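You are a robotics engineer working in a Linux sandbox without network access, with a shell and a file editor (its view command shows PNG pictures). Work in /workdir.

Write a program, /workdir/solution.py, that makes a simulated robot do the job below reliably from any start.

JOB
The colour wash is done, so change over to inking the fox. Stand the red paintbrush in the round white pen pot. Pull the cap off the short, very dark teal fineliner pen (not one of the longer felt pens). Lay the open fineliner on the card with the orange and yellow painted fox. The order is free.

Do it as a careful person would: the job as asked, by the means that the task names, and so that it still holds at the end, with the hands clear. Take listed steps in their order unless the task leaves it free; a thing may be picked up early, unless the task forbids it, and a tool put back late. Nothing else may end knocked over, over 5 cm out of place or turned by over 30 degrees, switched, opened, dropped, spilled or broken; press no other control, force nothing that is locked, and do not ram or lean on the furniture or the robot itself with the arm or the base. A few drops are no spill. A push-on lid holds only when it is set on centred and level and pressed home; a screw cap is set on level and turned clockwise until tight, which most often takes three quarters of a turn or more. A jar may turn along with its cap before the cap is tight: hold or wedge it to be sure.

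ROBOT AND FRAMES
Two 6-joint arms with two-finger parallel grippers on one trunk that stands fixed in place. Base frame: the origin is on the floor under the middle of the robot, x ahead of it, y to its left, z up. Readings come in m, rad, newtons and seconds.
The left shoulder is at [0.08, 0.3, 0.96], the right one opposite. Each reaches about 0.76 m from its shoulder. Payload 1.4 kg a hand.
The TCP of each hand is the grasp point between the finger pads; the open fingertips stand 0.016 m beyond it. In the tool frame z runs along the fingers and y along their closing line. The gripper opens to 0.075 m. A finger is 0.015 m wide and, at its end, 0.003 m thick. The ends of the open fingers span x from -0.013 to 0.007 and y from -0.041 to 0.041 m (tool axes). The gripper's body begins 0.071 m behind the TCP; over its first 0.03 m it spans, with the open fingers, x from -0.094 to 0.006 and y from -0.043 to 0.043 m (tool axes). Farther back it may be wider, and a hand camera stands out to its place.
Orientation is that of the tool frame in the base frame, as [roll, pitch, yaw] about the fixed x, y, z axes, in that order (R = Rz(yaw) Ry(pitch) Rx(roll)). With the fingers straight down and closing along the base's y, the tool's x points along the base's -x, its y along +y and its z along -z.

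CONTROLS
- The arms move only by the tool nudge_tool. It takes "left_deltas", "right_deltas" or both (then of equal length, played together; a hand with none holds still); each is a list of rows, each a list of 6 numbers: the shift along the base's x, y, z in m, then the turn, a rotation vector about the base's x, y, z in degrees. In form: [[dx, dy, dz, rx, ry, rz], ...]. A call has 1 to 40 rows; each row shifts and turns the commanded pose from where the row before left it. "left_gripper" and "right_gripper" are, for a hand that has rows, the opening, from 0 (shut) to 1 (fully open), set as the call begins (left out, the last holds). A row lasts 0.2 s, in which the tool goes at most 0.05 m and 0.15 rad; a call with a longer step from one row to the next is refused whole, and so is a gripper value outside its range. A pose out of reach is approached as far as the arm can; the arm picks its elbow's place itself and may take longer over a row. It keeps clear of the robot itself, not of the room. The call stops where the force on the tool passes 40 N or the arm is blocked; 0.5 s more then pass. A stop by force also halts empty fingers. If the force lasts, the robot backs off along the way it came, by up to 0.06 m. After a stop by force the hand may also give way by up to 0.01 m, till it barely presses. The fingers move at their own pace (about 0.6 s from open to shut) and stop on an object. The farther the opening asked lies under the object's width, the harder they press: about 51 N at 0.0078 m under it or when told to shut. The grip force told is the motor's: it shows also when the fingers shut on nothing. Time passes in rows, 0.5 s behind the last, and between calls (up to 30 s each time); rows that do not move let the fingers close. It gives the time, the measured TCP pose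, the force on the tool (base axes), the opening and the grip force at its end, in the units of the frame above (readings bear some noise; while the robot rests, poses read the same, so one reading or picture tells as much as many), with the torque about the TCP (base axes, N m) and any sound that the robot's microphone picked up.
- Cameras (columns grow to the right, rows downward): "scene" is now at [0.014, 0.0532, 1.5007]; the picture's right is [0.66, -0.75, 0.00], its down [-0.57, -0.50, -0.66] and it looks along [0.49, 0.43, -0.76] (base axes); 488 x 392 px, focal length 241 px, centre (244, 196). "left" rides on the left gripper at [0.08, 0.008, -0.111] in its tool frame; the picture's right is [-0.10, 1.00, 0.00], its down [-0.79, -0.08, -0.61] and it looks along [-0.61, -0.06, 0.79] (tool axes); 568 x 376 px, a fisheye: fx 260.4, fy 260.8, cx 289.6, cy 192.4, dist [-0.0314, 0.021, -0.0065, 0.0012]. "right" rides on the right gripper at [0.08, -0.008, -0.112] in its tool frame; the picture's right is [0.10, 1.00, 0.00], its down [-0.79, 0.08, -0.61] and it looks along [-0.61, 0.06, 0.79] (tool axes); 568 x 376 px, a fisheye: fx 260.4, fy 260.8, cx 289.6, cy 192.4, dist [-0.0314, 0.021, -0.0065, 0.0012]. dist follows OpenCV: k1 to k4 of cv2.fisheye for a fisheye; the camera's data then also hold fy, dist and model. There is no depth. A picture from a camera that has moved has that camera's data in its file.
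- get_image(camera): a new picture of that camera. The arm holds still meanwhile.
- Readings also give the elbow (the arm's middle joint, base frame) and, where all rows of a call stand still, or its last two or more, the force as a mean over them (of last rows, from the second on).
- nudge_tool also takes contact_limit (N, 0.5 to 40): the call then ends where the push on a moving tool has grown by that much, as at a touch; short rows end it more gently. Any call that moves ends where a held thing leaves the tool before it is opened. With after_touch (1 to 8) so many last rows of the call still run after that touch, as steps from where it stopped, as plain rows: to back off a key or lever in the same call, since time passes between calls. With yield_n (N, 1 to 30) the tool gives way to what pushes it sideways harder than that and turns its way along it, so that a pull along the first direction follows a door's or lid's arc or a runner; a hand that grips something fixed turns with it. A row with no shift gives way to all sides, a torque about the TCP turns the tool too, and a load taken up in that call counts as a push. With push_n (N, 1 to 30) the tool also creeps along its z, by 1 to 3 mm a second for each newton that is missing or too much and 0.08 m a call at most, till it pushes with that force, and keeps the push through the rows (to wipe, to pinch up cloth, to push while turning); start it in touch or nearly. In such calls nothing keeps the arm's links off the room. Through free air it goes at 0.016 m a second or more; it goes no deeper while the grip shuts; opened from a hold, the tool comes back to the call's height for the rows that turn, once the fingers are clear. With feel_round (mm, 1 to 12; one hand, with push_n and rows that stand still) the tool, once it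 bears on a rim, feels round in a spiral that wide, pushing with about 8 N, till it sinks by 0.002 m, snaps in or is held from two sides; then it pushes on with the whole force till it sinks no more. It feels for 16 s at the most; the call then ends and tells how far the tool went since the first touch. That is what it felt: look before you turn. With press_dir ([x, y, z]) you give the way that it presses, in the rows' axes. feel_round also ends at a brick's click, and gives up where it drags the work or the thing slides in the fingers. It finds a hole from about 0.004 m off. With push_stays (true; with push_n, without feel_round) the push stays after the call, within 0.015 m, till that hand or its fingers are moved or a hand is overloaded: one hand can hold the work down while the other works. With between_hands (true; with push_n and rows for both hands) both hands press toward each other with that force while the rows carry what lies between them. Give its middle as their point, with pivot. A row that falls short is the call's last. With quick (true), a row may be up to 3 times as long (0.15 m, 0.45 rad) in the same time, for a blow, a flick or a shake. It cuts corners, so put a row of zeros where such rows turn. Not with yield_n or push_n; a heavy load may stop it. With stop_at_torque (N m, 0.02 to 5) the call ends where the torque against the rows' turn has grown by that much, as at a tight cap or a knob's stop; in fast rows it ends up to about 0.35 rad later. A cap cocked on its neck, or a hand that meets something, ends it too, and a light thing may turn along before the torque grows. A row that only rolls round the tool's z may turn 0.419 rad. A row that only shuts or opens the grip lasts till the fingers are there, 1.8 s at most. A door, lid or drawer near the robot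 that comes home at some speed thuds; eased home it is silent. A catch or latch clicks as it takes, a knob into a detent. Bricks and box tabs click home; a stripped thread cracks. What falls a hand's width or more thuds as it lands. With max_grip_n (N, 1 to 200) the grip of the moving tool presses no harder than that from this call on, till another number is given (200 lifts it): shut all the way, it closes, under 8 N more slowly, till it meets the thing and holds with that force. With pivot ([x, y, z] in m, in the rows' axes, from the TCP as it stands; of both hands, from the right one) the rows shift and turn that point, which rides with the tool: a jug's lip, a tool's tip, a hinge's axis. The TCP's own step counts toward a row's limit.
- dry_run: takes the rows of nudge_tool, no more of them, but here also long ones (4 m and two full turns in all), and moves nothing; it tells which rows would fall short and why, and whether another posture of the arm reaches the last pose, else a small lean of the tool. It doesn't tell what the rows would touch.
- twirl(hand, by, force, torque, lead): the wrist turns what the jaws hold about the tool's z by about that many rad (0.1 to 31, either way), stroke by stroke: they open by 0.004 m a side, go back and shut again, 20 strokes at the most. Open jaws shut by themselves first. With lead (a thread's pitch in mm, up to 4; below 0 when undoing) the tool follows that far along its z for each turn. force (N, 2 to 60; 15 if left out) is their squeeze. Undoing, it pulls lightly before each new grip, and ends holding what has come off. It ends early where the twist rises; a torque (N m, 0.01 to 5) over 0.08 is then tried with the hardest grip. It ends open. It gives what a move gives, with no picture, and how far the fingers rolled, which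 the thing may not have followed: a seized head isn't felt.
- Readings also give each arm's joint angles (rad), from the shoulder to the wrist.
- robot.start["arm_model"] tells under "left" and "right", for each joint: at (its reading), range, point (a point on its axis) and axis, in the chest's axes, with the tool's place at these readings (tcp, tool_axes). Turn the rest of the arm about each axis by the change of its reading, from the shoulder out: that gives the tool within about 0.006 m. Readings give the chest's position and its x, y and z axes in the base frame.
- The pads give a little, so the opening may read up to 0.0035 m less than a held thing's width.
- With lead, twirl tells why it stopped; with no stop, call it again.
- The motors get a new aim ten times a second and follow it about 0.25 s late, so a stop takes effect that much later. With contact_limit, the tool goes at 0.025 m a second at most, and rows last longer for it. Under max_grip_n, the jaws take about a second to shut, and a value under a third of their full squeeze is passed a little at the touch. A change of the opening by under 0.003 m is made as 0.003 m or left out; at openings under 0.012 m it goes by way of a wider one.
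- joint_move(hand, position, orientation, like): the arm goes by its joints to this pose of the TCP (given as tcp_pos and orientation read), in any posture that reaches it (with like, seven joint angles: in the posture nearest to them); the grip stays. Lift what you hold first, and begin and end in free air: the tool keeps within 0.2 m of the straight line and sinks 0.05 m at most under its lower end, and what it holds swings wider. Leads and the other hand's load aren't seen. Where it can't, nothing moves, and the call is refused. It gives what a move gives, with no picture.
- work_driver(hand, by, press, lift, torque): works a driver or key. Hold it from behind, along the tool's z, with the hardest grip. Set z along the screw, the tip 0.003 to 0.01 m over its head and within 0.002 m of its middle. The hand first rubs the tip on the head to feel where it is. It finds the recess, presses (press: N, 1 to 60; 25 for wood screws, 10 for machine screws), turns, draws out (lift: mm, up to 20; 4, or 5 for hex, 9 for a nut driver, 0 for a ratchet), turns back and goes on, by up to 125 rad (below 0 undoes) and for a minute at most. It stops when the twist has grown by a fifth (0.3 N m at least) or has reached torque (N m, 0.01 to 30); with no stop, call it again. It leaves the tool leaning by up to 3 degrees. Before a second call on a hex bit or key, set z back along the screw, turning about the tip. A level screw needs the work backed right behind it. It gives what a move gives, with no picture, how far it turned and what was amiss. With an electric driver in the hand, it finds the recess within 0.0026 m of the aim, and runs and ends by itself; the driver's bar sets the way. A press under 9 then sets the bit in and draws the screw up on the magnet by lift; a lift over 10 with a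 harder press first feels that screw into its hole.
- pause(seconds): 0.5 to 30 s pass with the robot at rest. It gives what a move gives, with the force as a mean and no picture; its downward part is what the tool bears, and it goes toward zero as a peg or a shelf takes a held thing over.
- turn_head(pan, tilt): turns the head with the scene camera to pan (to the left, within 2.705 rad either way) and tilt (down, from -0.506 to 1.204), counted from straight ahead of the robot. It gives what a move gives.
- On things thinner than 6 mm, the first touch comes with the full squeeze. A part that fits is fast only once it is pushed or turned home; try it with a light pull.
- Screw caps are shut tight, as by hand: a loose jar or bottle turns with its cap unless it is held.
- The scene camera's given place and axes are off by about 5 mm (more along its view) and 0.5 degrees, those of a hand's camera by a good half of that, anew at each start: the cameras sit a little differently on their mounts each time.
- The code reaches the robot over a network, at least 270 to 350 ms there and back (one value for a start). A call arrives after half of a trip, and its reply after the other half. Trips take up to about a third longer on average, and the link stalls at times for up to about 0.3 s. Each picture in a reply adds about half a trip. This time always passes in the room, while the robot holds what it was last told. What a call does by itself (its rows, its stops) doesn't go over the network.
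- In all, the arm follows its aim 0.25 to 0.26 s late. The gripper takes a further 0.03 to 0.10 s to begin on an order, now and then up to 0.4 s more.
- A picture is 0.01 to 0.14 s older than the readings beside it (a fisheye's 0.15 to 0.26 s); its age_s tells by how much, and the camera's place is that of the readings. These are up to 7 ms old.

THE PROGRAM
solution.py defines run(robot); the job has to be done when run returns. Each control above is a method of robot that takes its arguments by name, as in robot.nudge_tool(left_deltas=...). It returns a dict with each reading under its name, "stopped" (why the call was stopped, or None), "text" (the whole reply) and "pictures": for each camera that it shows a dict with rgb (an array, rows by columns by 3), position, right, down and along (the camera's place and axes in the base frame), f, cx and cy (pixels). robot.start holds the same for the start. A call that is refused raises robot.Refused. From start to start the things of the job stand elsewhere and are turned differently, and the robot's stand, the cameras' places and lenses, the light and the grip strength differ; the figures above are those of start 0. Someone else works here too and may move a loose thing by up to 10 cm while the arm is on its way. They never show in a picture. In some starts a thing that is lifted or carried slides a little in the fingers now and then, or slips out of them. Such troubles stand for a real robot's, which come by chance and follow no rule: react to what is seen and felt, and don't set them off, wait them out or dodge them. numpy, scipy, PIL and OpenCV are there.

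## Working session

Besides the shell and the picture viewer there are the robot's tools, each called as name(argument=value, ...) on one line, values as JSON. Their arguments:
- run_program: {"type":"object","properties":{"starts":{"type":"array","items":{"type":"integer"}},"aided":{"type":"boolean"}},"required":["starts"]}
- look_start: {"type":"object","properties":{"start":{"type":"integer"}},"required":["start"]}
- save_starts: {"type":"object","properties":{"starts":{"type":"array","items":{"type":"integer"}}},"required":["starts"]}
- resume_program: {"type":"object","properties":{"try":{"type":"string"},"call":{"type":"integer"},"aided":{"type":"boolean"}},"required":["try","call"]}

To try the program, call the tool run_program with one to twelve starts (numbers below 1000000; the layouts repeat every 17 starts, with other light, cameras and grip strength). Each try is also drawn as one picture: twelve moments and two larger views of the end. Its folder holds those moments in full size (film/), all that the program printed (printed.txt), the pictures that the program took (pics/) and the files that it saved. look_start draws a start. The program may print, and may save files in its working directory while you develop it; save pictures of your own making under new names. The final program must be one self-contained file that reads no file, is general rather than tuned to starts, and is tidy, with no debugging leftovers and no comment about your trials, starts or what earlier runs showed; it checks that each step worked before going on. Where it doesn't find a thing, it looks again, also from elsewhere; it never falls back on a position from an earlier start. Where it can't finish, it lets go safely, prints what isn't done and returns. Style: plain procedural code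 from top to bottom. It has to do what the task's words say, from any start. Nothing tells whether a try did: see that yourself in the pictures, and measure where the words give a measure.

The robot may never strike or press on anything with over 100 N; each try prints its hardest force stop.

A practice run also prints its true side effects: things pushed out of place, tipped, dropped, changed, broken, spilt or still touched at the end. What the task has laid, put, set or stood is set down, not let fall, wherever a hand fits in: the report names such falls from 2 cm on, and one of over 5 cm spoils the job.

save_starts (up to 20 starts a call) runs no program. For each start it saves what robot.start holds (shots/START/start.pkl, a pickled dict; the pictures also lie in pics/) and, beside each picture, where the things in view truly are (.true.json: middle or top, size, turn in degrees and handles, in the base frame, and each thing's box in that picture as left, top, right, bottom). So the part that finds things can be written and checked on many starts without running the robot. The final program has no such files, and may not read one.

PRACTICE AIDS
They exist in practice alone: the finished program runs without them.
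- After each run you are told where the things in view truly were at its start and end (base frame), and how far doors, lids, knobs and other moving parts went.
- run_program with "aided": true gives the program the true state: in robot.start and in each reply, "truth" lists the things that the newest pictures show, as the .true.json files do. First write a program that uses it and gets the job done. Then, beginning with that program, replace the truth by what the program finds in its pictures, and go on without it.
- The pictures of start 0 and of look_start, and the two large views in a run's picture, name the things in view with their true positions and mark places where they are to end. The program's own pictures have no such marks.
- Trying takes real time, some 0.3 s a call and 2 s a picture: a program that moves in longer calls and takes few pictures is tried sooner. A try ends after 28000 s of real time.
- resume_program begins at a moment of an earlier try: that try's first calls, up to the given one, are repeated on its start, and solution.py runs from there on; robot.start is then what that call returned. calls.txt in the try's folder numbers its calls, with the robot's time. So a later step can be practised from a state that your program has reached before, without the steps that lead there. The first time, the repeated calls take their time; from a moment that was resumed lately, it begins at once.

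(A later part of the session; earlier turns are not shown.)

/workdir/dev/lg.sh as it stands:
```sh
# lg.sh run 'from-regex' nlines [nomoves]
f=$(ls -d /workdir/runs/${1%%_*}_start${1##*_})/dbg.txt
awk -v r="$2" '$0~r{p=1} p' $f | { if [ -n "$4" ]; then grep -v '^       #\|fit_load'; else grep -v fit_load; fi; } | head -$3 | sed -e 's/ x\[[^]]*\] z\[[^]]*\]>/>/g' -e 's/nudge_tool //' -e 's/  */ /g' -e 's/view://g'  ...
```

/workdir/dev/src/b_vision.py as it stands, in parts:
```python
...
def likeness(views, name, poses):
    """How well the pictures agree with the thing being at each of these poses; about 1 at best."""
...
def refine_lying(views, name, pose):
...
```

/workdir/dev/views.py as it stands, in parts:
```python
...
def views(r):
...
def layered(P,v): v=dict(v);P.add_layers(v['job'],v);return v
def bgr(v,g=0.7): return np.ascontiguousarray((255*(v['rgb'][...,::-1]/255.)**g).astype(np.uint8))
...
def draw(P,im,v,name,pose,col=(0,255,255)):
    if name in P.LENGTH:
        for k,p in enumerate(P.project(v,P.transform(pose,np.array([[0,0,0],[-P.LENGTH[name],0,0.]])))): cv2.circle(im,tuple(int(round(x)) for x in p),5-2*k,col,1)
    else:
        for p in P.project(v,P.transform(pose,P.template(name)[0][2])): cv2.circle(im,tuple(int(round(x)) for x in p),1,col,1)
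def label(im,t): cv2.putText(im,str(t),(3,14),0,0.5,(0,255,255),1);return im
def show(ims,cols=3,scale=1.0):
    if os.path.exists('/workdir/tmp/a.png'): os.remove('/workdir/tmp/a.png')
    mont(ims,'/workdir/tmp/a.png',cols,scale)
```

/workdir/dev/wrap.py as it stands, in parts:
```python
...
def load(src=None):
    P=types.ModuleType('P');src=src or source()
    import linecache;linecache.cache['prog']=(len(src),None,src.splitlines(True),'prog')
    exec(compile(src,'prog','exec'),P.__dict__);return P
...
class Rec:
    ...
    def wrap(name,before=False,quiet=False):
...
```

run_program(starts=[11,15,14,1,16,57,58,59,60,61,62,63], aided=true)

```text
start 11: the program ran to its end; ended at 303 s after 132 calls; force stops 0; side effects: none; picture: runs/010_start11/film.png
truly, at the start (base frame, m): red paintbrush middle [0.258, -0.27, 0.764], turned -90.0 degrees; pen pot middle [0.336, -0.108, 0.809], turned -128.0 degrees; fineliner middle [0.354, 0.02, 0.765], turned -90.0 degrees; painted fox card middle [0.63, -0.08, 0.76], turned -92.0 degrees; pencil middle [0.44, 0.23, 0.764], turned -87.0 degrees; pencil sketch card middle [0.54, 0.278, 0.76], turned -86.0 degrees; blank card middle [0.535, -0.4, 0.76], turned -93.0 degrees; scarlet pen cap middle [0.596, 0.187, 0.764], turned -157.0 degrees; clear ruler middle [0.562, 0.105, 0.761], turned -60.0 degrees; dark red pen cap middle [0.585, 0.112, 0.764], turned -146.0 degrees; salmon pen cap middle [0.627, 0.143, 0.764], turned -145.0 degrees; orange paint pan middle [0.665, -0.392, 0.766], turned -90.0 degrees; fan switch middle [0.684, 0.387, 0.788], slid to 0.0 (shut 0.0, open 0.012); fan rotor middle [0.698, 0.405, 0.875], turned to 0.0 degrees (shut 0.0, open 360.0); scarlet felt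 pen middle [0.623, 0.123, 0.764], turned -157.0 degrees; fineliner cap middle [0.305, 0.021, 0.765], turned -90.0 degrees
truly, at the end (base frame, m): red paintbrush middle [0.337, -0.088, 0.841], turned -108.0 degrees; pen pot middle [0.336, -0.108, 0.809], turned -128.0 degrees; fineliner middle [0.619, -0.087, 0.765], turned -72.0 degrees; painted fox card middle [0.63, -0.08, 0.76], turned -92.0 degrees; pencil middle [0.44, 0.23, 0.764], turned -87.0 degrees; blank card middle [0.535, -0.4, 0.76], turned -93.0 degrees
truly, parts that move: fan switch slides from 0 (shut) to 12 (open) mm: 0 at the start, 0 to 0 on the way, 0 at the end; fan rotor turns from 0 (shut) to 360 (open) degrees: 0 at the start, 0 to 0 on the way, 0 at the end; spray button slides from 0 (shut) to 5 (open) mm: -0 at the start, -0 to -0 on the way, -0 at the end
A step has failed: the pen lies elsewhere now.
Done: pulling the cap off the fineliner.
Done: laying the open fineliner on the fox card.
Done: standing the paintbrush in the pen pot.

start 15: the program ran to its end; ended at 372 s after 162 calls; force stops 0; side effects: fineliner is still touched; picture: runs/010_start15/film.png
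truly, at the start (base frame, m): red paintbrush middle [0.479, -0.185, 0.764], turned -45.0 degrees; pen pot middle [0.404, -0.084, 0.809], turned 42.0 degrees; fineliner middle [0.342, 0.088, 0.765], turned -45.0 degrees; painted fox card middle [0.608, 0.212, 0.76], turned -47.0 degrees; clear ruler middle [0.429, 0.295, 0.761], turned -15.0 degrees; dark red pen cap middle [0.44, 0.316, 0.764], turned -101.0 degrees; scarlet pen cap middle [0.395, 0.377, 0.764], turned -112.0 degrees; salmon pen cap middle [0.448, 0.367, 0.764], turned -100.0 degrees; scarlet felt pen middle [0.46, 0.351, 0.764], turned -112.0 degrees; dark red felt pen middle [0.509, 0.302, 0.764], turned -101.0 degrees; salmon felt pen middle [0.517, 0.355, 0.764], turned -100.0 degrees; pencil middle [0.255, 0.297, 0.764], turned -42.0 degrees; pencil sketch card middle [0.291, 0.402, 0.76], turned -41.0 degrees; orange felt pen middle [0.571, 0.323, 0.764], turned 73.0 degrees; plum felt pen middle [0.547, 0.452, 0.766], turned 173.0 degrees; violet felt pen middle [0.557, 0.451, 0.766], turned 173.0 degrees
truly, at the end (base frame, m): red paintbrush middle [0.411, -0.067, 0.841], turned -32.0 degrees; pen pot middle [0.404, -0.084, 0.809], turned 42.0 degrees; fineliner middle [0.409, 0.139, 0.944], turned -63.0 degrees; painted fox card middle [0.608, 0.212, 0.76], turned -47.0 degrees; clear ruler middle [0.429, 0.295, 0.761], turned -15.0 degrees; dark red pen cap middle [0.44, 0.316, 0.764], turned -101.0 degrees; dark red felt pen middle [0.509, 0.302, 0.764], turned -101.0 degrees; fineliner cap middle [0.237, 0.051, 0.771], turned -122.0 degrees; scarlet felt pen middle [0.46, 0.351, 0.764], turned -112.0 degrees; salmon pen cap middle [0.448, 0.367, 0.764], turned -100.0 degrees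; pencil middle [0.255, 0.297, 0.764], turned -42.0 degrees; scarlet pen cap middle [0.395, 0.377, 0.764], turned -112.0 degrees; orange felt pen middle [0.571, 0.323, 0.764], turned 73.0 degrees; salmon felt pen middle [0.517, 0.355, 0.764], turned -100.0 degrees; orange pen cap middle [0.638, 0.302, 0.764], turned 73.0 degrees; pencil sketch card middle [0.291, 0.402, 0.76], turned -41.0 degrees
truly, parts that move: fan switch slides from 0 (shut) to 12 (open) mm: 0 at the start, 0 to 0 on the way, 0 at the end; fan rotor turns from 0 (shut) to 360 (open) degrees: 0 at the start, 0 to 0 on the way, 0 at the end
A step has failed: no free place on the desk is within reach.
A step has failed: no free place on the desk is within reach.
A step has failed: no free place on the desk is within reach.
A step has failed: no free place on the desk is within reach.
A step has failed: no free place on the desk is within reach.
A step has failed: no free place on the desk is within reach.
A step has failed: no free place on the desk is within reach.
A step has failed: no free place on the desk is within reach.
The left hand is not clear yet: no free place on the desk is within reach.
The left hand is not clear yet: no free place on the desk is within reach.
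A step has failed: the brush lies elsewhere now.
A step has failed: neither hand can get at the brush.
A step has failed: neither hand can get at the brush.
A step has failed: neither hand can get at the brush.
A step has failed: neither hand can get at the brush.
A step has failed: neither hand can get at the brush.
A step has failed: neither hand can get at the brush.
The left hand is not clear yet: no free place on the desk is within reach.
The left hand is not clear yet: no free place on the desk is within reach.
A step has failed: no free place on the desk is within reach.
A step has failed: no free place on the desk is within reach.
A step has failed: no free place on the desk is within reach.
A step has failed: no free place on the desk is within reach.
The left hand is not clear yet: no free place on the desk is within reach.
The left hand is not clear yet: no free place on the desk is within reach.
Done: pulling the cap off the fineliner.
Not done: laying the open fineliner on the fox card.
Not done: standing the paintbrush in the pen pot.

start 14: the program ran to its end; ended at 292 s after 136 calls; force stops 0; side effects: none; picture: runs/010_start14/film.png
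truly, at the start (base frame, m): red paintbrush middle [0.479, -0.185, 0.764], turned -45.0 degrees; pen pot middle [0.404, -0.077, 0.809], turned -35.0 degrees; fineliner middle [0.342, 0.088, 0.765], turned -45.0 degrees; painted fox card middle [0.608, 0.212, 0.76], turned -47.0 degrees; clear ruler middle [0.429, 0.295, 0.761], turned -15.0 degrees; dark red pen cap middle [0.44, 0.316, 0.764], turned -101.0 degrees; scarlet pen cap middle [0.395, 0.377, 0.764], turned -112.0 degrees; salmon pen cap middle [0.448, 0.367, 0.764], turned -100.0 degrees; scarlet felt pen middle [0.46, 0.351, 0.764], turned -112.0 degrees; dark red felt pen middle [0.509, 0.302, 0.764], turned -101.0 degrees; salmon felt pen middle [0.517, 0.355, 0.764], turned -100.0 degrees; pencil middle [0.255, 0.297, 0.764], turned -42.0 degrees; pencil sketch card middle [0.291, 0.402, 0.76], turned -41.0 degrees; orange felt pen middle [0.571, 0.323, 0.764], turned 73.0 degrees; plum felt pen middle [0.547, 0.452, 0.766], turned 173.0 degrees; violet felt pen middle [0.557, 0.451, 0.766], turned 173.0 degrees
truly, at the end (base frame, m): red paintbrush middle [0.421, -0.069, 0.84], turned -61.0 degrees; pen pot middle [0.404, -0.077, 0.809], turned -35.0 degrees; fineliner middle [0.604, 0.213, 0.765], turned 153.0 degrees; painted fox card middle [0.608, 0.213, 0.76], turned -47.0 degrees; fan rotor middle [0.313, 0.603, 0.875], turned to 0.0 degrees (shut 0.0, open 360.0); pencil sketch card middle [0.291, 0.402, 0.76], turned -41.0 degrees; card drying fan middle [0.329, 0.618, 0.846], turned -45.0 degrees; pencil middle [0.255, 0.297, 0.764], turned -42.0 degrees; clear ruler middle [0.429, 0.295, 0.761], turned -15.0 degrees; scarlet felt pen middle [0.46, 0.351, 0.764], turned -112.0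 degrees; desk lamp middle [0.364, 0.789, 0.988], turned -33.0 degrees
truly, parts that move: fan switch slides from 0 (shut) to 12 (open) mm: 0 at the start, 0 to 0 on the way, 0 at the end; fan rotor turns from 0 (shut) to 360 (open) degrees: 0 at the start, 0 to 0 on the way, 0 at the end; spray button slides from 0 (shut) to 5 (open) mm: -0 at the start, -0 to -0 on the way, -0 at the end
Done: pulling the cap off the fineliner.
Done: laying the open fineliner on the fox card.
Done: standing the paintbrush in the pen pot.

start 1: the program ran to its end; ended at 530 s after 232 calls; force stops 0; side effects: none; picture: runs/010_start1/film.png
truly, at the start (base frame, m): red paintbrush middle [0.55, -0.185, 0.764], turned -45.0 degrees; pen pot middle [0.486, -0.103, 0.809], turned 130.0 degrees; fineliner middle [0.413, 0.088, 0.765], turned -45.0 degrees; painted fox card middle [0.679, 0.212, 0.76], turned -47.0 degrees; pencil middle [0.325, 0.297, 0.764], turned -42.0 degrees; scarlet pen cap middle [0.466, 0.377, 0.764], turned -112.0 degrees; clear ruler middle [0.5, 0.295, 0.761], turned -15.0 degrees; dark red pen cap middle [0.511, 0.316, 0.764], turned -101.0 degrees; pencil sketch card middle [0.362, 0.402, 0.76], turned -41.0 degrees; salmon pen cap middle [0.519, 0.367, 0.764], turned -100.0 degrees; scarlet felt pen middle [0.531, 0.351, 0.764], turned -112.0 degrees; dark red felt pen middle [0.579, 0.302, 0.764], turned -101.0 degrees; salmon felt pen middle [0.588, 0.355, 0.764], turned -100.0 degrees; orange felt pen middle [0.642, 0.323, 0.764], turned 73.0 degrees; fineliner cap middle [0.377, 0.054, 0.765], turned -45.0 degrees; plum felt pen middle [0.617, 0.452, 0.766], turned 173.0 degrees
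truly, at the end (base frame, m): red paintbrush middle [0.505, -0.108, 0.84], turned -124.0 degrees; pen pot middle [0.487, -0.101, 0.809], turned 129.0 degrees; painted fox card middle [0.681, 0.212, 0.76], turned -47.0 degrees; fan rotor middle [0.384, 0.603, 0.875], turned to 0.0 degrees (shut 0.0, open 360.0); pencil sketch card middle [0.362, 0.402, 0.76], turned -41.0 degrees; pencil middle [0.325, 0.297, 0.764], turned -42.0 degrees; card drying fan middle [0.399, 0.618, 0.846], turned -45.0 degrees; clear ruler middle [0.5, 0.295, 0.761], turned -15.0 degrees
truly, parts that move: fan rotor turns from 0 (shut) to 360 (open) degrees: 0 at the start, 0 to 0 on the way, 0 at the end; fan switch slides from 0 (shut) to 12 (open) mm: 0 at the start, 0 to 0 on the way, 0 at the end; spray button slides from 0 (shut) to 5 (open) mm: -0 at the start, -0 to -0 on the way, -0 at the end
A step has failed: the brush lies elsewhere now.
A step has failed: the brush lies elsewhere now.
A step has failed: the brush lies elsewhere now.
A step has failed: the brush lies elsewhere now.
A step has failed: the brush lies elsewhere now.
A step has failed: the brush lies elsewhere now.
Done: pulling the cap off the fineliner.
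Done: laying the open fineliner on the fox card.
Done: standing the paintbrush in the pen pot.

start 16: the program ran to its end; ended at 268 s after 128 calls; force stops 0; side effects: none; picture: runs/010_start16/film.png
truly, at the start (base frame, m): red paintbrush middle [0.373, -0.009, 0.764], turned -45.0 degrees; pen pot middle [0.277, 0.185, 0.809], turned 165.0 degrees; fineliner middle [0.236, 0.264, 0.765], turned -45.0 degrees; painted fox card middle [0.502, 0.389, 0.76], turned -47.0 degrees; dark red felt pen middle [0.403, 0.479, 0.764], turned -101.0 degrees; clear ruler middle [0.323, 0.472, 0.761], turned -15.0 degrees; dark red pen cap middle [0.334, 0.493, 0.764], turned -101.0 degrees; fineliner cap middle [0.2, 0.23, 0.765], turned -45.0 degrees; orange felt pen middle [0.465, 0.499, 0.764], turned 73.0 degrees; orange pen cap middle [0.532, 0.479, 0.764], turned 73.0 degrees; scarlet felt pen middle [0.354, 0.527, 0.764], turned -112.0 degrees; salmon felt pen middle [0.411, 0.531, 0.764], turned -100.0 degrees; salmon pen cap middle [0.342, 0.544, 0.764], turned -100.0 degrees; water glass middle [0.657, 0.39, 0.817], turned -45.0 degrees; eraser middle [0.569, 0.507, 0.765], turned -7.0 degrees; scarlet pen cap middle [0.289, 0.554, 0.764], turned -112.0 degrees
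truly, at the end (base frame, m): red paintbrush middle [0.286, 0.202, 0.841], turned 109.0 degrees; pen pot middle [0.277, 0.185, 0.809], turned 165.0 degrees; fineliner middle [0.497, 0.392, 0.765], turned 174.0 degrees; painted fox card middle [0.502, 0.389, 0.76], turned -47.0 degrees; pencil middle [0.148, 0.474, 0.764], turned -42.0 degrees; pencil sketch card middle [0.185, 0.578, 0.76], turned -41.0 degrees; scarlet pen cap middle [0.289, 0.554, 0.764], turned -112.0 degrees; clear ruler middle [0.323, 0.472, 0.761], turned -15.0 degrees; dark red pen cap middle [0.334, 0.493, 0.764], turned -101.0 degrees; salmon pen cap middle [0.342, 0.544, 0.764], turned -100.0 degrees; scarlet felt pen middle [0.354, 0.527, 0.764], turned -112.0 degrees; dark red felt pen middle [0.403, 0.479, 0.764], turned -101.0 degrees; salmon felt pen middle [0.411, 0.531, 0.764], turned -100.0 degrees; orange felt pen middle [0.465, 0.499, 0.764], turned 73.0 degrees; plum felt pen middle [0.441, 0.629, 0.766], turned 173.0 degrees; violet felt pen middle [0.451, 0.628, 0.766], turned 173.0 degrees
truly, parts that move: fan rotor turns from 0 (shut) to 360 (open) degrees: 0 at the start, 0 to 0 on the way, 0 at the end; fan switch slides from 0 (shut) to 12 (open) mm: 0 at the start, 0 to 0 on the way, 0 at the end; spray button slides from 0 (shut) to 5 (open) mm: -0 at the start, -0 to -0 on the way, -0 at the end
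Done: pulling the cap off the fineliner.
Done: laying the open fineliner on the fox card.
Done: standing the paintbrush in the pen pot.

start 57: the program ran to its end; ended at 315 s after 149 calls; force stops 0; side effects: none; picture: runs/010_start57/film.png
truly, at the start (base frame, m): red paintbrush middle [0.308, -0.27, 0.764], turned -90.0 degrees; pen pot middle [0.342, -0.118, 0.809], turned -5.0 degrees; fineliner middle [0.404, 0.02, 0.765], turned -90.0 degrees; painted fox card middle [0.68, -0.08, 0.76], turned -92.0 degrees; pencil middle [0.49, 0.23, 0.764], turned -87.0 degrees; pencil sketch card middle [0.59, 0.278, 0.76], turned -86.0 degrees; blank card middle [0.585, -0.4, 0.76], turned -93.0 degrees; scarlet pen cap middle [0.646, 0.187, 0.764], turned -157.0 degrees; fineliner cap middle [0.355, 0.021, 0.765], turned -90.0 degrees; clear ruler middle [0.612, 0.105, 0.761], turned -60.0 degrees; dark red pen cap middle [0.635, 0.112, 0.764], turned -146.0 degrees; salmon pen cap middle [0.677, 0.143, 0.764], turned -145.0 degrees; orange paint pan middle [0.715, -0.392, 0.766], turned -90.0 degrees; scarlet felt pen middle [0.673, 0.123, 0.764], turned -157.0 degrees; fan switch middle [0.734, 0.387, 0.788], slid to 0.0 (shut 0.0, open 0.012); yellow paint pan middle [0.715, -0.43, 0.766], turned -50.0 degrees
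truly, at the end (base frame, m): red paintbrush middle [0.361, -0.117, 0.84], turned -145.0 degrees; pen pot middle [0.342, -0.118, 0.809], turned -5.0 degrees; fineliner middle [0.683, -0.096, 0.765], turned -100.0 degrees; painted fox card middle [0.68, -0.08, 0.76], turned -92.0 degrees
truly, parts that move: fan switch slides from 0 (shut) to 12 (open) mm: 0 at the start, 0 to 0 on the way, 0 at the end; fan rotor turns from 0 (shut) to 360 (open) degrees: 0 at the start, 0 to 0 on the way, 0 at the end; spray button slides from 0 (shut) to 5 (open) mm: -0 at the start, -0 to -0 on the way, -0 at the end
A step has failed: the cap did not come off.
Done: pulling the cap off the fineliner.
Done: laying the open fineliner on the fox card.
Done: standing the paintbrush in the pen pot.

start 58: the program ran to its end; ended at 287 s after 126 calls; force stops 0; side effects: none; picture: runs/010_start58/film.png
truly, at the start (base frame, m): red paintbrush middle [0.308, -0.17, 0.764], turned -90.0 degrees; pen pot middle [0.355, 0.045, 0.809], turned 100.0 degrees; fineliner middle [0.404, 0.12, 0.765], turned -90.0 degrees; painted fox card middle [0.68, 0.02, 0.76], turned -92.0 degrees; pencil middle [0.49, 0.33, 0.764], turned -87.0 degrees; fineliner cap middle [0.355, 0.121, 0.765], turned -90.0 degrees; blank card middle [0.585, -0.3, 0.76], turned -93.0 degrees; pencil sketch card middle [0.59, 0.378, 0.76], turned -86.0 degrees; clear ruler middle [0.612, 0.205, 0.761], turned -60.0 degrees; scarlet pen cap middle [0.646, 0.287, 0.764], turned -157.0 degrees; dark red pen cap middle [0.635, 0.212, 0.764], turned -146.0 degrees; salmon pen cap middle [0.677, 0.243, 0.764], turned -145.0 degrees; scarlet felt pen middle [0.673, 0.223, 0.764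], turned -157.0 degrees; orange paint pan middle [0.715, -0.292, 0.766], turned -90.0 degrees; yellow paint pan middle [0.715, -0.33, 0.766], turned -50.0 degrees; dark red felt pen middle [0.673, 0.154, 0.764], turned -146.0 degrees
truly, at the end (base frame, m): red paintbrush middle [0.372, 0.056, 0.841], turned -4.0 degrees; pen pot middle [0.355, 0.045, 0.809], turned 100.0 degrees; fineliner middle [0.665, 0.019, 0.766], turned 140.0 degrees; painted fox card middle [0.679, 0.021, 0.76], turned -92.0 degrees; pencil middle [0.49, 0.33, 0.764], turned -87.0 degrees
truly, parts that move: spray button slides from 0 (shut) to 5 (open) mm: -0 at the start, -0 to -0 on the way, -0 at the end; fan rotor turns from 0 (shut) to 360 (open) degrees: 0 at the start, 0 to 0 on the way, 0 at the end
Done: pulling the cap off the fineliner.
Done: laying the open fineliner on the fox card.
Done: standing the paintbrush in the pen pot.

start 59: the program ran to its end; ended at 264 s after 120 calls; force stops 0; side effects: none; picture: runs/010_start59/film.png
truly, at the start (base frame, m): red paintbrush middle [0.308, -0.17, 0.764], turned -90.0 degrees; pen pot middle [0.41, -0.022, 0.809], turned 8.0 degrees; fineliner middle [0.404, 0.12, 0.765], turned -90.0 degrees; painted fox card middle [0.68, 0.02, 0.76], turned -92.0 degrees; pencil middle [0.49, 0.33, 0.764], turned -87.0 degrees; fineliner cap middle [0.355, 0.121, 0.765], turned -90.0 degrees; blank card middle [0.585, -0.3, 0.76], turned -93.0 degrees; pencil sketch card middle [0.59, 0.378, 0.76], turned -86.0 degrees; clear ruler middle [0.612, 0.205, 0.761], turned -60.0 degrees; scarlet pen cap middle [0.646, 0.287, 0.764], turned -157.0 degrees; dark red pen cap middle [0.635, 0.212,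 0.764], turned -146.0 degrees; salmon pen cap middle [0.677, 0.243, 0.764], turned -145.0 degrees; scarlet felt pen middle [0.673, 0.223, 0.764], turned -157.0 degrees; orange paint pan middle [0.715, -0.292, 0.766], turned -90.0 degrees; yellow paint pan middle [0.715, -0.33, 0.766], turned -50.0 degrees; dark red felt pen middle [0.673, 0.154, 0.764], turned -146.0 degrees
truly, at the end (base frame, m): red paintbrush middle [0.427, -0.011, 0.84], turned -12.0 degrees; pen pot middle [0.41, -0.022, 0.809], turned 8.0 degrees; fineliner middle [0.679, 0.029, 0.765], turned -58.0 degrees; painted fox card middle [0.681, 0.02, 0.76], turned -92.0 degrees; pencil middle [0.49, 0.33, 0.764], turned -87.0 degrees
truly, parts that move: spray button slides from 0 (shut) to 5 (open) mm: -0 at the start, -0 to -0 on the way, -0 at the end
Done: pulling the cap off the fineliner.
Done: laying the open fineliner on the fox card.
Done: standing the paintbrush in the pen pot.

start 60: the program ran to its end; ended at 267 s after 125 calls; force stops 0; side effects: none; picture: runs/010_start60/film.png
truly, at the start (base frame, m): red paintbrush middle [0.479, -0.185, 0.764], turned -45.0 degrees; pen pot middle [0.424, -0.049, 0.809], turned 17.0 degrees; fineliner middle [0.342, 0.088, 0.765], turned -45.0 degrees; painted fox card middle [0.608, 0.212, 0.76], turned -47.0 degrees; clear ruler middle [0.429, 0.295, 0.761], turned -15.0 degrees; dark red pen cap middle [0.44, 0.316, 0.764], turned -101.0 degrees; scarlet pen cap middle [0.395, 0.377, 0.764], turned -112.0 degrees; salmon pen cap middle [0.448, 0.367, 0.764], turned -100.0 degrees; scarlet felt pen middle [0.46, 0.351, 0.764], turned -112.0 degrees; dark red felt pen middle [0.509, 0.302,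 0.764], turned -101.0 degrees; salmon felt pen middle [0.517, 0.355, 0.764], turned -100.0 degrees; pencil middle [0.255, 0.297, 0.764], turned -42.0 degrees; pencil sketch card middle [0.291, 0.402, 0.76], turned -41.0 degrees; orange felt pen middle [0.571, 0.323, 0.764], turned 73.0 degrees; plum felt pen middle [0.547, 0.452, 0.766], turned 173.0 degrees; violet felt pen middle [0.557, 0.451, 0.766], turned 173.0 degrees
truly, at the end (base frame, m): red paintbrush middle [0.427, -0.031, 0.84], turned -91.0 degrees; pen pot middle [0.424, -0.049, 0.809], turned 17.0 degrees; fineliner middle [0.596, 0.223, 0.765], turned 153.0 degrees; painted fox card middle [0.61, 0.213, 0.76], turned -47.0 degrees; fan rotor middle [0.313, 0.603, 0.875], turned to 0.0 degrees (shut 0.0, open 360.0); pencil sketch card middle [0.291, 0.402, 0.76], turned -41.0 degrees; card drying fan middle [0.329, 0.618, 0.846], turned -45.0 degrees; pencil middle [0.255, 0.297, 0.764], turned -42.0 degrees; clear ruler middle [0.429, 0.295, 0.761], turned -15.0 degrees; scarlet felt pen middle [0.46, 0.351, 0.764], turned -112.0 degrees; desk lamp middle [0.364, 0.789, 0.988], turned -33.0 degrees
truly, parts that move: fan switch slides from 0 (shut) to 12 (open) mm: 0 at the start, 0 to 0 on the way, 0 at the end; fan rotor turns from 0 (shut) to 360 (open) degrees: 0 at the start, 0 to 0 on the way, 0 at the end; spray button slides from 0 (shut) to 5 (open) mm: -0 at the start, -0 to -0 on the way, -0 at the end
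Done: pulling the cap off the fineliner.
Done: laying the open fineliner on the fox card.
Done: standing the paintbrush in the pen pot.

start 61: the program ran to its end; ended at 281 s after 123 calls; force stops 0; side effects: none; picture: runs/010_start61/film.png
truly, at the start (base frame, m): red paintbrush middle [0.308, -0.17, 0.764], turned -90.0 degrees; pen pot middle [0.41, -0.039, 0.809], turned -16.0 degrees; fineliner middle [0.404, 0.12, 0.765], turned -90.0 degrees; painted fox card middle [0.68, 0.02, 0.76], turned -92.0 degrees; pencil middle [0.49, 0.33, 0.764], turned -87.0 degrees; fineliner cap middle [0.355, 0.121, 0.765], turned -90.0 degrees; blank card middle [0.585, -0.3, 0.76], turned -93.0 degrees; pencil sketch card middle [0.59, 0.378, 0.76], turned -86.0 degrees; clear ruler middle [0.612, 0.205, 0.761], turned -60.0 degrees; scarlet pen cap middle [0.646, 0.287, 0.764], turned -157.0 degrees; dark red pen cap middle [0.635, 0.212, 0.764], turned -146.0 degrees; salmon pen cap middle [0.677, 0.243, 0.764], turned -145.0 degrees; scarlet felt pen middle [0.673, 0.223, 0.764], turned -157.0 degrees; orange paint pan middle [0.715, -0.292, 0.766], turned -90.0 degrees; yellow paint pan middle [0.715, -0.33, 0.766], turned -50.0 degrees; dark red felt pen middle [0.673, 0.154, 0.764], turned -146.0 degrees
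truly, at the end (base frame, m): red paintbrush middle [0.42, -0.024, 0.84], turned -96.0 degrees; pen pot middle [0.41, -0.039, 0.809], turned -16.0 degrees; fineliner middle [0.669, 0.019, 0.766], turned -63.0 degrees; painted fox card middle [0.678, 0.021, 0.76], turned -92.0 degrees; pencil middle [0.49, 0.33, 0.764], turned -87.0 degrees
truly, parts that move: spray button slides from 0 (shut) to 5 (open) mm: -0 at the start, -0 to -0 on the way, -0 at the end; fan rotor turns from 0 (shut) to 360 (open) degrees: 0 at the start, 0 to 0 on the way, 0 at the end; fan switch slides from 0 (shut) to 12 (open) mm: 0 at the start, 0 to 0 on the way, 0 at the end
Done: pulling the cap off the fineliner.
Done: laying the open fineliner on the fox card.
Done: standing the paintbrush in the pen pot.

start 62: the program ran to its end; ended at 270 s after 126 calls; force stops 0; side effects: none; picture: runs/010_start62/film.png
truly, at the start (base frame, m): red paintbrush middle [0.258, -0.27, 0.764], turned -90.0 degrees; pen pot middle [0.336, -0.108, 0.809], turned -128.0 degrees; fineliner middle [0.354, 0.02, 0.765], turned -90.0 degrees; painted fox card middle [0.63, -0.08, 0.76], turned -92.0 degrees; pencil middle [0.44, 0.23, 0.764], turned -87.0 degrees; pencil sketch card middle [0.54, 0.278, 0.76], turned -86.0 degrees; blank card middle [0.535, -0.4, 0.76], turned -93.0 degrees; scarlet pen cap middle [0.596, 0.187, 0.764], turned -157.0 degrees; clear ruler middle [0.562, 0.105, 0.761], turned -60.0 degrees; dark red pen cap middle [0.585, 0.112, 0.764], turned -146.0 degrees; salmon pen cap middle [0.627, 0.143, 0.764], turned -145.0 degrees; orange paint pan middle [0.665, -0.392, 0.766], turned -90.0 degrees; fan switch middle [0.684, 0.387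, 0.788], slid to 0.0 (shut 0.0, open 0.012); scarlet felt pen middle [0.623, 0.123, 0.764], turned -157.0 degrees; fan rotor middle [0.698, 0.405, 0.875], turned to 0.0 degrees (shut 0.0, open 360.0); fineliner cap middle [0.305, 0.021, 0.765], turned -90.0 degrees
truly, at the end (base frame, m): red paintbrush middle [0.337, -0.089, 0.84], turned -150.0 degrees; pen pot middle [0.336, -0.108, 0.809], turned -128.0 degrees; fineliner middle [0.647, -0.078, 0.765], turned -75.0 degrees; painted fox card middle [0.636, -0.077, 0.76], turned -92.0 degrees; pencil middle [0.44, 0.23, 0.764], turned -87.0 degrees; blank card middle [0.535, -0.4, 0.76], turned -93.0 degrees
truly, parts that move: fan switch slides from 0 (shut) to 12 (open) mm: 0 at the start, 0 to 0 on the way, 0 at the end; fan rotor turns from 0 (shut) to 360 (open) degrees: 0 at the start, 0 to 0 on the way, 0 at the end; spray button slides from 0 (shut) to 5 (open) mm: -0 at the start, -0 to -0 on the way, -0 at the end
Done: pulling the cap off the fineliner.
Done: laying the open fineliner on the fox card.
Done: standing the paintbrush in the pen pot.

start 63: the program ran to its end; ended at 513 s after 216 calls; force stops 0; side effects: none; picture: runs/010_start63/film.png
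truly, at the start (base frame, m): red paintbrush middle [0.358, -0.12, 0.764], turned -90.0 degrees; pen pot middle [0.488, 0.029, 0.809], turned 113.0 degrees; fineliner middle [0.454, 0.17, 0.765], turned -90.0 degrees; painted fox card middle [0.73, 0.07, 0.76], turned -92.0 degrees; fineliner cap middle [0.405, 0.171, 0.765], turned -90.0 degrees; pencil middle [0.54, 0.38, 0.764], turned -87.0 degrees; blank card middle [0.635, -0.25, 0.76], turned -93.0 degrees; clear ruler middle [0.662, 0.255, 0.761], turned -60.0 degrees; pencil sketch card middle [0.64, 0.428, 0.76], turned -86.0 degrees; dark red pen cap middle [0.685, 0.262, 0.764], turned -146.0 degrees; scarlet pen cap middle [0.696, 0.337, 0.764], turned -157.0 degrees; scarlet felt pen middle [0.723, 0.273, 0.764], turned -157.0 degrees; paper ball middle [0.58, -0.58, 0.775], turned -70.0 degrees; dark red felt pen middle [0.723, 0.204, 0.764], turned -146.0 degrees; yellow paint pan middle [0.765, -0.28, 0.766], turned -50.0 degrees; red paint pan middle [0.765, -0.318, 0.766], turned -10.0 degrees
truly, at the end (base frame, m): red paintbrush middle [0.494, 0.047, 0.841], turned 172.0 degrees; pen pot middle [0.488, 0.029, 0.809], turned 113.0 degrees; fineliner middle [0.744, 0.065, 0.766], turned -29.0 degrees; painted fox card middle [0.728, 0.071, 0.76], turned -92.0 degrees
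truly, parts that move: spray button slides from 0 (shut) to 5 (open) mm: -0 at the start, -0 to -0 on the way, -0 at the end
A step has failed: the pen lies elsewhere now.
A step has failed: the pen lies elsewhere now.
A step has failed: the pen lies elsewhere now.
A step has failed: the pen lies elsewhere now.
A step has failed: the pen lies elsewhere now.
A step has failed: the pen lies elsewhere now.
A step has failed: the pen lies elsewhere now.
A step has failed: the pen lies elsewhere now.
Done: pulling the cap off the fineliner.
Done: laying the open fineliner on the fox card.
Done: standing the paintbrush in the pen pot.
```

```bash
cd /workdir/dev && sh lg.sh 010_63 'PICK_UP' 32 x; echo; sh lg.sh 010_1 'PICK_UP  brush' 22 x; echo; sh lg.sh 010_11 'PICK_UP' 11 x
```

```text
 PICK_UP pen plan_on_card
 plan_pick pen plan_on_card -> (left, <[-0.0629 0. -0.0084]>) 
 look left -> #15 sure off[-10.5 -3.2 2.8] at <[0.441 0.165 0.9034]> 
 look scene -> #16 
 spot (left, scene) pot -> True [0.4795 0.0263] h0 scores [1.05, 0.94] true [0.488, 0.029] yaw 113.0 
 look left -> #18 sure off[-11.1 -3.7 3.4] at <[0.4516 0.1647 0.8177]> 
 spot (left) pen -> True [0.4019 0.1674] h180 scores [0.72] true [0.454, 0.17] yaw -90.0 
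PRINT A step has failed: the pen lies elsewhere now.
CHECK_PEN 
DO_FINELINER 
 FIND card
 look scene -> #21 
 spot (scene) card [0.7175 0.0671 0.76 ] -> True [0.7175 0.0671] h-1 scores [0.98] true [0.73, 0.07] yaw -92.0 
 FIND pen
 look scene -> #22 
 look left -> #24 sure off[-8.8 -3.4 -0.4] at <[0.4204 0.177 0.9144]> 
 spot (left) pen [0.4441 0.1677 0.7647] -> True [0.4426 0.1675] h180 scores [1.0] true [0.454, 0.17] yaw -90.0 
 end_thickness left -> 0.012 
 end_thickness left -> 0.008 
 PICK_UP pen plan_on_card
 plan_pick pen plan_on_card -> (left, <[-0.0629 0. -0.0084]>) 
 look left -> #27 sure off[-10.7 -2.8 2.7] at <[0.4407 0.1648 0.9073]> 
 look scene -> #28 
 spot (left, scene) pot -> True [0.4793 0.0268] h0 scores [1.06, 0.93] true [0.488, 0.029] yaw 113.0 
 look left -> #30 sure off[-11.2 -3.9 3.1] at <[0.4493 0.164 0.8153]> 
 spot (left) pen -> True [0.4058 0.1676] h179 scores [0.71] true [0.454, 0.17] yaw -90.0 
PRINT A step has failed: the pen lies elsewhere now.
CHECK_PEN 
DO_FINELINER 
 FIND card
 look scene -> #33 
 spot (scene) card [0.7175 0.0671 0.76 ] -> True [0.7175 0.0671] h-1 scores [0.97] true [0.73, 0.07] yaw -92.0 

 PICK_UP brush plan_in_pot
 plan_pick brush plan_in_pot -> (right, <[-0.1134 -0.0007 -0.0099]>) 
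 look right -> #93 sure off[ 1.5 1.9 -4.5] at <[ 0.5692 -0.1604 0.906 ]> 
 look scene -> #94 
 spot (right, scene) pot -> True [ 0.4911 -0.0953] h0 scores [0.87, 0.83] true [0.486, -0.103] yaw 130.0 
 look right -> #96 sure off[ 1.3 0.7 -4.5] at <[ 0.5716 -0.1612 0.8197]> 
 spot (right) brush -> True [ 0.5555 -0.176 ] h-135 scores [0.96] true [0.55, -0.185] yaw -45.0 
 look right -> #98 sure off[ 1.6 1. -3.7] at <[ 0.5719 -0.1621 0.7884]> 
 spot (right) brush -> True [ 0.5458 -0.1858] h-135 scores [0.88] true [0.55, -0.185] yaw -45.0 
PRINT A step has failed: the brush lies elsewhere now.
CHECK_BRUSH 
DO_BRUSH 
 FIND pot
 look scene -> #101 
 spot (scene) pot [ 0.491 -0.0968 0.76 ] -> True [ 0.491 -0.0967] h0 scores [0.97] true [0.486, -0.103] yaw 130.0 
 FIND brush
 look scene -> #102 
 look right -> #104 sure off[ 2.2 4.1 -2.7] at <[ 0.4815 -0.218 0.9148]> 
 look right -> #106 sure off[ 2.2 2.4 -3.5] at <[ 0.5339 -0.1857 0.9113]> 
 spot (right) brush [ 0.5539 -0.1774 0.7647] -> True [ 0.5546 -0.1765] h-135 scores [1.1] true [0.55, -0.185] yaw -45.0 
 PICK_UP brush plan_in_pot
 plan_pick brush plan_in_pot -> (right, <[-0.1134 -0.0007 -0.0099]>) 

 PICK_UP pen plan_on_card
 plan_pick pen plan_on_card -> (right, <[-0.0629 0. -0.0084]>) 
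 look right -> #15 sure off[ 4.7 -3.4 -3.6] at <[0.3609 0.0162 0.9134]> 
 look scene -> #16 
 spot (right, scene) pot -> True [ 0.341 -0.1084] h0 scores [1.04, 0.87] true [0.336, -0.108] yaw -128.0 
 look right -> #18 sure off[ 5.1 -3.7 -2.3] at <[0.3634 0.02 0.8199]> 
 spot (right) pen -> True [0.3157 0.0181] h-179 scores [0.77] true [0.354, 0.02] yaw -90.0 
PRINT A step has failed: the pen lies elsewhere now.
CHECK_PEN 
DO_FINELINER 
 FIND card
```

```bash
cd /workdir/dev && sh lg.sh 010_15 'PICK_UP' 62 | grep -v "look scene\|pot ->" | cut -c1-150
```

```text
 PICK_UP pen plan_on_card
 #13 t30 l n21 d[-163 381 83] p[0.1726 0.4713 1.0124] F[2. 0. 1.] w35.9 
 plan_pick pen plan_on_card -> (left, <[-0.0723 0. -0.0108]>) 
 #14 t36 l n20 d[ 178 -372 -107] p[0.3493 0.0992 0.9043] F[-5. 2. -1.] w35.9 g36 
 look left -> #15 sure off[-6.4 1.4 -1.8] at <[0.3429 0.1006 0.9025]> 
 #17 t40 l n6 d[ 2 -2 -87] p[0.3527 0.0955 0.8225] F[0. 1. 2.] w35.9 
 look left -> #18 sure off[-5.5 2.8 -1.6] at <[0.3472 0.0983 0.8209]> 
 spot (left) pen -> True [0.3348 0.0889] h-135 scores [1.12] true [0.342, 0.088] yaw -45.0 
 #19 t44 l n7 d[ -3 1 -33] p[0.3516 0.0965 0.7879] F[-1. 1. 2.] w35.9 
 look left -> #20 sure off[-5.1 2.7 -1.5] at <[0.3465 0.0992 0.7864]> 
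 spot (left) pen -> True [0.3345 0.0886] h-135 scores [1.1] true [0.342, 0.088] yaw -45.0 
 #21 t46 l n2 d[ -2 -1 -11] p[0.3512 0.0954 0.7789] F[-0. 1. 1.] w35.9 
 #22 t48 l n4 d[0 0 0] p[0.3514 0.0953 0.7788] F[-0. -0. 1.] w17.9 g18 
 #23 t50 l n3 d[-2 1 -5] p[0.3516 0.095 0.7784] F[ 4. -0. 4.] w17.9 
 #24 t51 l n3 d[ 0 0 -5] p[0.3516 0.0948 0.7784] F[2. 0. 8.] w18.2 
 #25 t53 l n4 d[0 0 0] p[0.3505 0.0956 0.7784] F[ 4. -0. 8.] w8.6 g0 
 #26 t55 l n4 d[ 0 0 30] p[0.3448 0.0982 0.7892] F[ 2. 0. -2.] w8.6 
 #27 t58 l n10 d[ 0 0 123] p[0.3437 0.0975 0.9115] F[-1. 0. -3.] w8.6 
 PULL_CAP left
 look left -> #28 sure off[-5.1 1.4 -3. ] at <[0.3386 0.0989 0.9085]> 
 measure_load left (left) -> <[0.2861 0.0468 0.8852]> mid [0.3269 0.0874 0.8937] true [0.335, 0.087, 0.896] tilt 90 yaw -45.0 
 end_thickness left -> 0.013 
 plan_pull left -> (2.409, <[0.32 0.08 0.923]>, <[-0.0054 -0.0044 -0. ]>) 
 #29 t62 l n9 d[43 27 23] p[0.3892 0.1232 0.9362] F[3. 0. 0.] w8.6 
 look left -> #30 sure off[-8.7 2.1 -1.9] at <[0.3805 0.1253 0.9343]> 
 measure_load left (left) -> <[0.3181 0.0758 0.9193]> mid [0.3676 0.1064 0.9234] true [0.377, 0.109, 0.927] tilt 85 yaw -63.0 
 #31 t69 r n25 d[155 486 -33] p[0.325 0.0134 0.987 ] F[-4. -3. -1.] w35.9 g36 
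 look left -> #32 sure off[-8.7 2.1 -2. ] at <[0.3804 0.1255 0.9342]> 
 look right -> #33 UNSURE off[ 0. 0. -15.] at <[0.325 0.0134 0.972 ]> 
 measure_load left (left, right) -> <[0.3205 0.0629 0.9071]> mid [0.364 0.0995 0.9197] true [0.377, 0.109, 0.927] tilt 85 yaw -63.0 
 #34 t73 r n8 d[ 3 27 -45] p[0.3311 0.0418 0.9475] F[ 2. -0. 2.] w35.9 
 #35 t74 r n2 d[-3 -1 -5] p[0.3281 0.0412 0.9429] F[ 1. -0. 2.] w35.9 
 look left -> #36 sure off[-8.8 2.2 -2. ] at <[0.3802 0.1256 0.9342]> 
 look right -> #37 UNSURE off[ 0. 0. -15.] at <[0.3281 0.0412 0.9279]> 
 measure_load left (left, right) -> <[0.3231 0.0613 0.9043]> mid [0.3644 0.0994 0.9193] true [0.377, 0.11, 0.927] tilt 85 yaw -63.0 
 #38 t78 r n5 d[ 0 21 -19] p[0.3245 0.0601 0.9213] F[ 0. -1. -0.] w35.9 
 #39 t79 r n2 d[4 2 2] p[0.3271 0.062 0.9221] F[-3. -2. -1.] w35.9 
 look left -> #40 sure off[-8.8 2.1 -2. ] at <[0.3801 0.1256 0.9343]> 
 look right -> #41 UNSURE off[ 0. 0. -15.] at <[0.3271 0.062 0.9071]> 
 measure_load left (left, right) -> <[0.3298 0.0623 0.9012]> mid [0.368 0.1023 0.9194] true [0.377, 0.11, 0.927] tilt 85 yaw -63.0 
 #42 t82 r n3 d[ 8 1 -1] p[0.3339 0.0646 0.9209] F[-4. -1. -0.] w35.9 
 #43 t84 r n4 d[0 0 0] p[0.3356 0.0642 0.92 ] F[-1. -1. 0.] w15.1 g0 
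 #44 t86 l n5 d[10 10 5] p[0.3922 0.1261 0.9433] F[-6. -6. -1.] w8.6 r n5 d[-10 -10 -5] p[0.3386 0.0641 0.9213] F[ 4. 6. -0.] w15.1 
 #45 t88 l n5 d[10 10 5] p[0.394 0.1315 0.953 ] F[-9. -6. -2.] w8.6 r n5 d[-10 -10 -5] p[0.3404 0.0612 0.9237] F[7. 9. 1.] w12.2 ('TEXT', ['heard: pop
 #46 t90 l n5 d[10 10 5] p[0.4169 0.1521 0.9581] F[-4. -1. -0.] w8.6 r n5 d[-10 -10 -5] p[0.3107 0.0367 0.9022] F[ 3. 3. -2.] w8.8 
 look left -> #47 sure off[-8.6 2.3 -1.7] at <[0.4083 0.1544 0.9564]> 
 measure_load left (left) -> <[0.3657 0.0898 0.9206]> mid [0.3995 0.1322 0.9419] true [0.406, 0.137, 0.947] tilt 93 yaw -63.0 
 end_thickness left -> 0.005 
 PUT_ON_DESK right
 plan_on_desk right (cap, <[0.0065 0. 0.0023]>) -> (0.722, <[0.248 0.0187 0.7647]>) q[ 1.08 0.74 1.63 0.77 0. -0.32] 
 #48 t92 r n3 d[ 0 0 21] p[0.306 0.0336 0.9191] F[-1. 2. -3.] w8.8 
 #49 t96 r n11 d[-57 -10 0] p[0.2496 0.0243 0.9267] F[-2. -3. -1.] w8.8 
 look right -> #50 UNSURE off[ 0. 0. -15.] at <[0.2496 0.0243 0.9117]> 
 #52 t100 r n6 d[ -1 0 -89] p[0.2508 0.0261 0.8423] F[-0. -1. 3.] w8.8 
 look right -> #53 UNSURE off[ 0. 0. -15.] at <[0.2508 0.0261 0.8273]> 
 #54 t102 r n5 d[ -2 -2 -38] p[0.2481 0.0235 0.8027] F[1. 0. 2.] w8.8 
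 #55 t104 r n4 d[ 1 0 -11] p[0.2496 0.0236 0.7913] F[-1. 1. 2.] w8.8 
 LET_GO right
```

```bash
cd /workdir/dev && sh lg.sh 010_15 'LET_GO' 16 x | cut -c1-150; grep "look  *right" ../runs/010_start15/dbg.txt | cut -c1-110 | tail -8; python3 - <<'E'
from views import *
P=wrap.load();ims=[]
for r,n,name in (('010_63',18,'pen'),('010_1',98,'brush'),('010_11',18,'pen')):
    v=layered(P,views(r)[n]);im=bgr(v);p=v['job']['things'][name];draw(P,im,v,name,p);s,q=P.refine_lying([v],name,p);draw(P,im,v,name,q,(0,0,255));print(P.likeness([v],name,p),s)
    ims.append(label(im,r))
V=views('010_15')
for n in (33,50,16): ims.append(label(cv2.resize(bgr(V[n]),(568,376)),n))
show(ims,3,0.85)
E
```

```text
 LET_GO right
 look scene -> #61 
 spot (scene) card -> True [0.6016 0.2149] h42 scores [0.79] true [0.608, 0.212] yaw -47.0 
 plan_on_card left (open pen, <[ 0.0481 -0.0006 0.0613]>) -> (inf, <[0.6348 0.2569 0.7647]>) q[-0.15 1.49 0.24 1.4 0.02 2.05] 
 PUT_ON_DESK left
 plan_on_desk left (open pen, <[ 0.0481 -0.0006 0.0613]>) -> (inf, <[0.239 0.0556 0.7647]>) q[-0.77 0.48 2.18 0.49 -0.02 -1.5 ] 
PRINT A step has failed: no free place on the desk is within reach.
CHECK_PEN 
DO_FINELINER 
 look scene -> #62 
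 spot (scene) card -> True [0.601 0.2147] h43 scores [0.8] true [0.608, 0.212] yaw -47.0 
 plan_on_card left (open pen, <[ 0.0481 -0.0006 0.0613]>) -> (inf, <[0.6334 0.2572 0.7647]>) q[-0.15 1.49 0.24 1.41 0.02 2.03] 
 PUT_ON_DESK left
 plan_on_desk left (open pen, <[ 0.0481 -0.0006 0.0613]>) -> (inf, <[0.239 0.0556 0.7647]>) q[-0.77 0.48 2.18 0.49 -0.02 -1.5 ] 
PRINT A step has failed: no free place on the desk is within reach.
CHECK_PEN 
  look  right ->  #128 sure off[-20.9  20.4  17.9] tw[ 2.7 -6.9  0.5] at <[0.315  0.1111 1.0063] x[-0.32 -0.55
  look  right ->  #130 sure off[-9.3 17.1  4.7] tw[ 3.  -7.1 -0.4] at <[ 0.3883 -0.1138  0.9728] x[-0.8  -0.5 
  look  right ->  #135 sure off[-9.8 17.9  4.3] tw[ 2.8 -7.1 -0.3] at <[ 0.3646 -0.0818  0.9896] x[-0.77 -0.55
  look  right ->  #140 sure off[-9.3 17.1  4.3] tw[ 2.9 -7.2 -0.2] at <[ 0.3639 -0.0955  0.9894] x[-0.78 -0.53
  look  right ->  #145 sure off[-9.4 17.6  4.4] tw[ 2.9 -7.1 -0.3] at <[ 0.3641 -0.0906  0.9884] x[-0.78 -0.53
  look  right ->  #150 sure off[-9.2 17.   4.5] tw[ 2.9 -7.2 -0.3] at <[ 0.3648 -0.0956  0.9886] x[-0.77 -0.53
  look  right ->  #152 sure off[-11.   18.3   4.5] tw[ 2.7 -7.1 -0.3] at <[ 0.4024 -0.0469  0.9957] x[-0.76 -0
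  look  right ->  #157 sure off[-9.5 17.5  4.1] tw[ 3.  -7.1 -0.3] at <[ 0.3736 -0.0831  0.9913] x[-0.77 -0.55
0.51020783 0.7175434
0.84474367 0.88366187
0.56274855 0.773234
```

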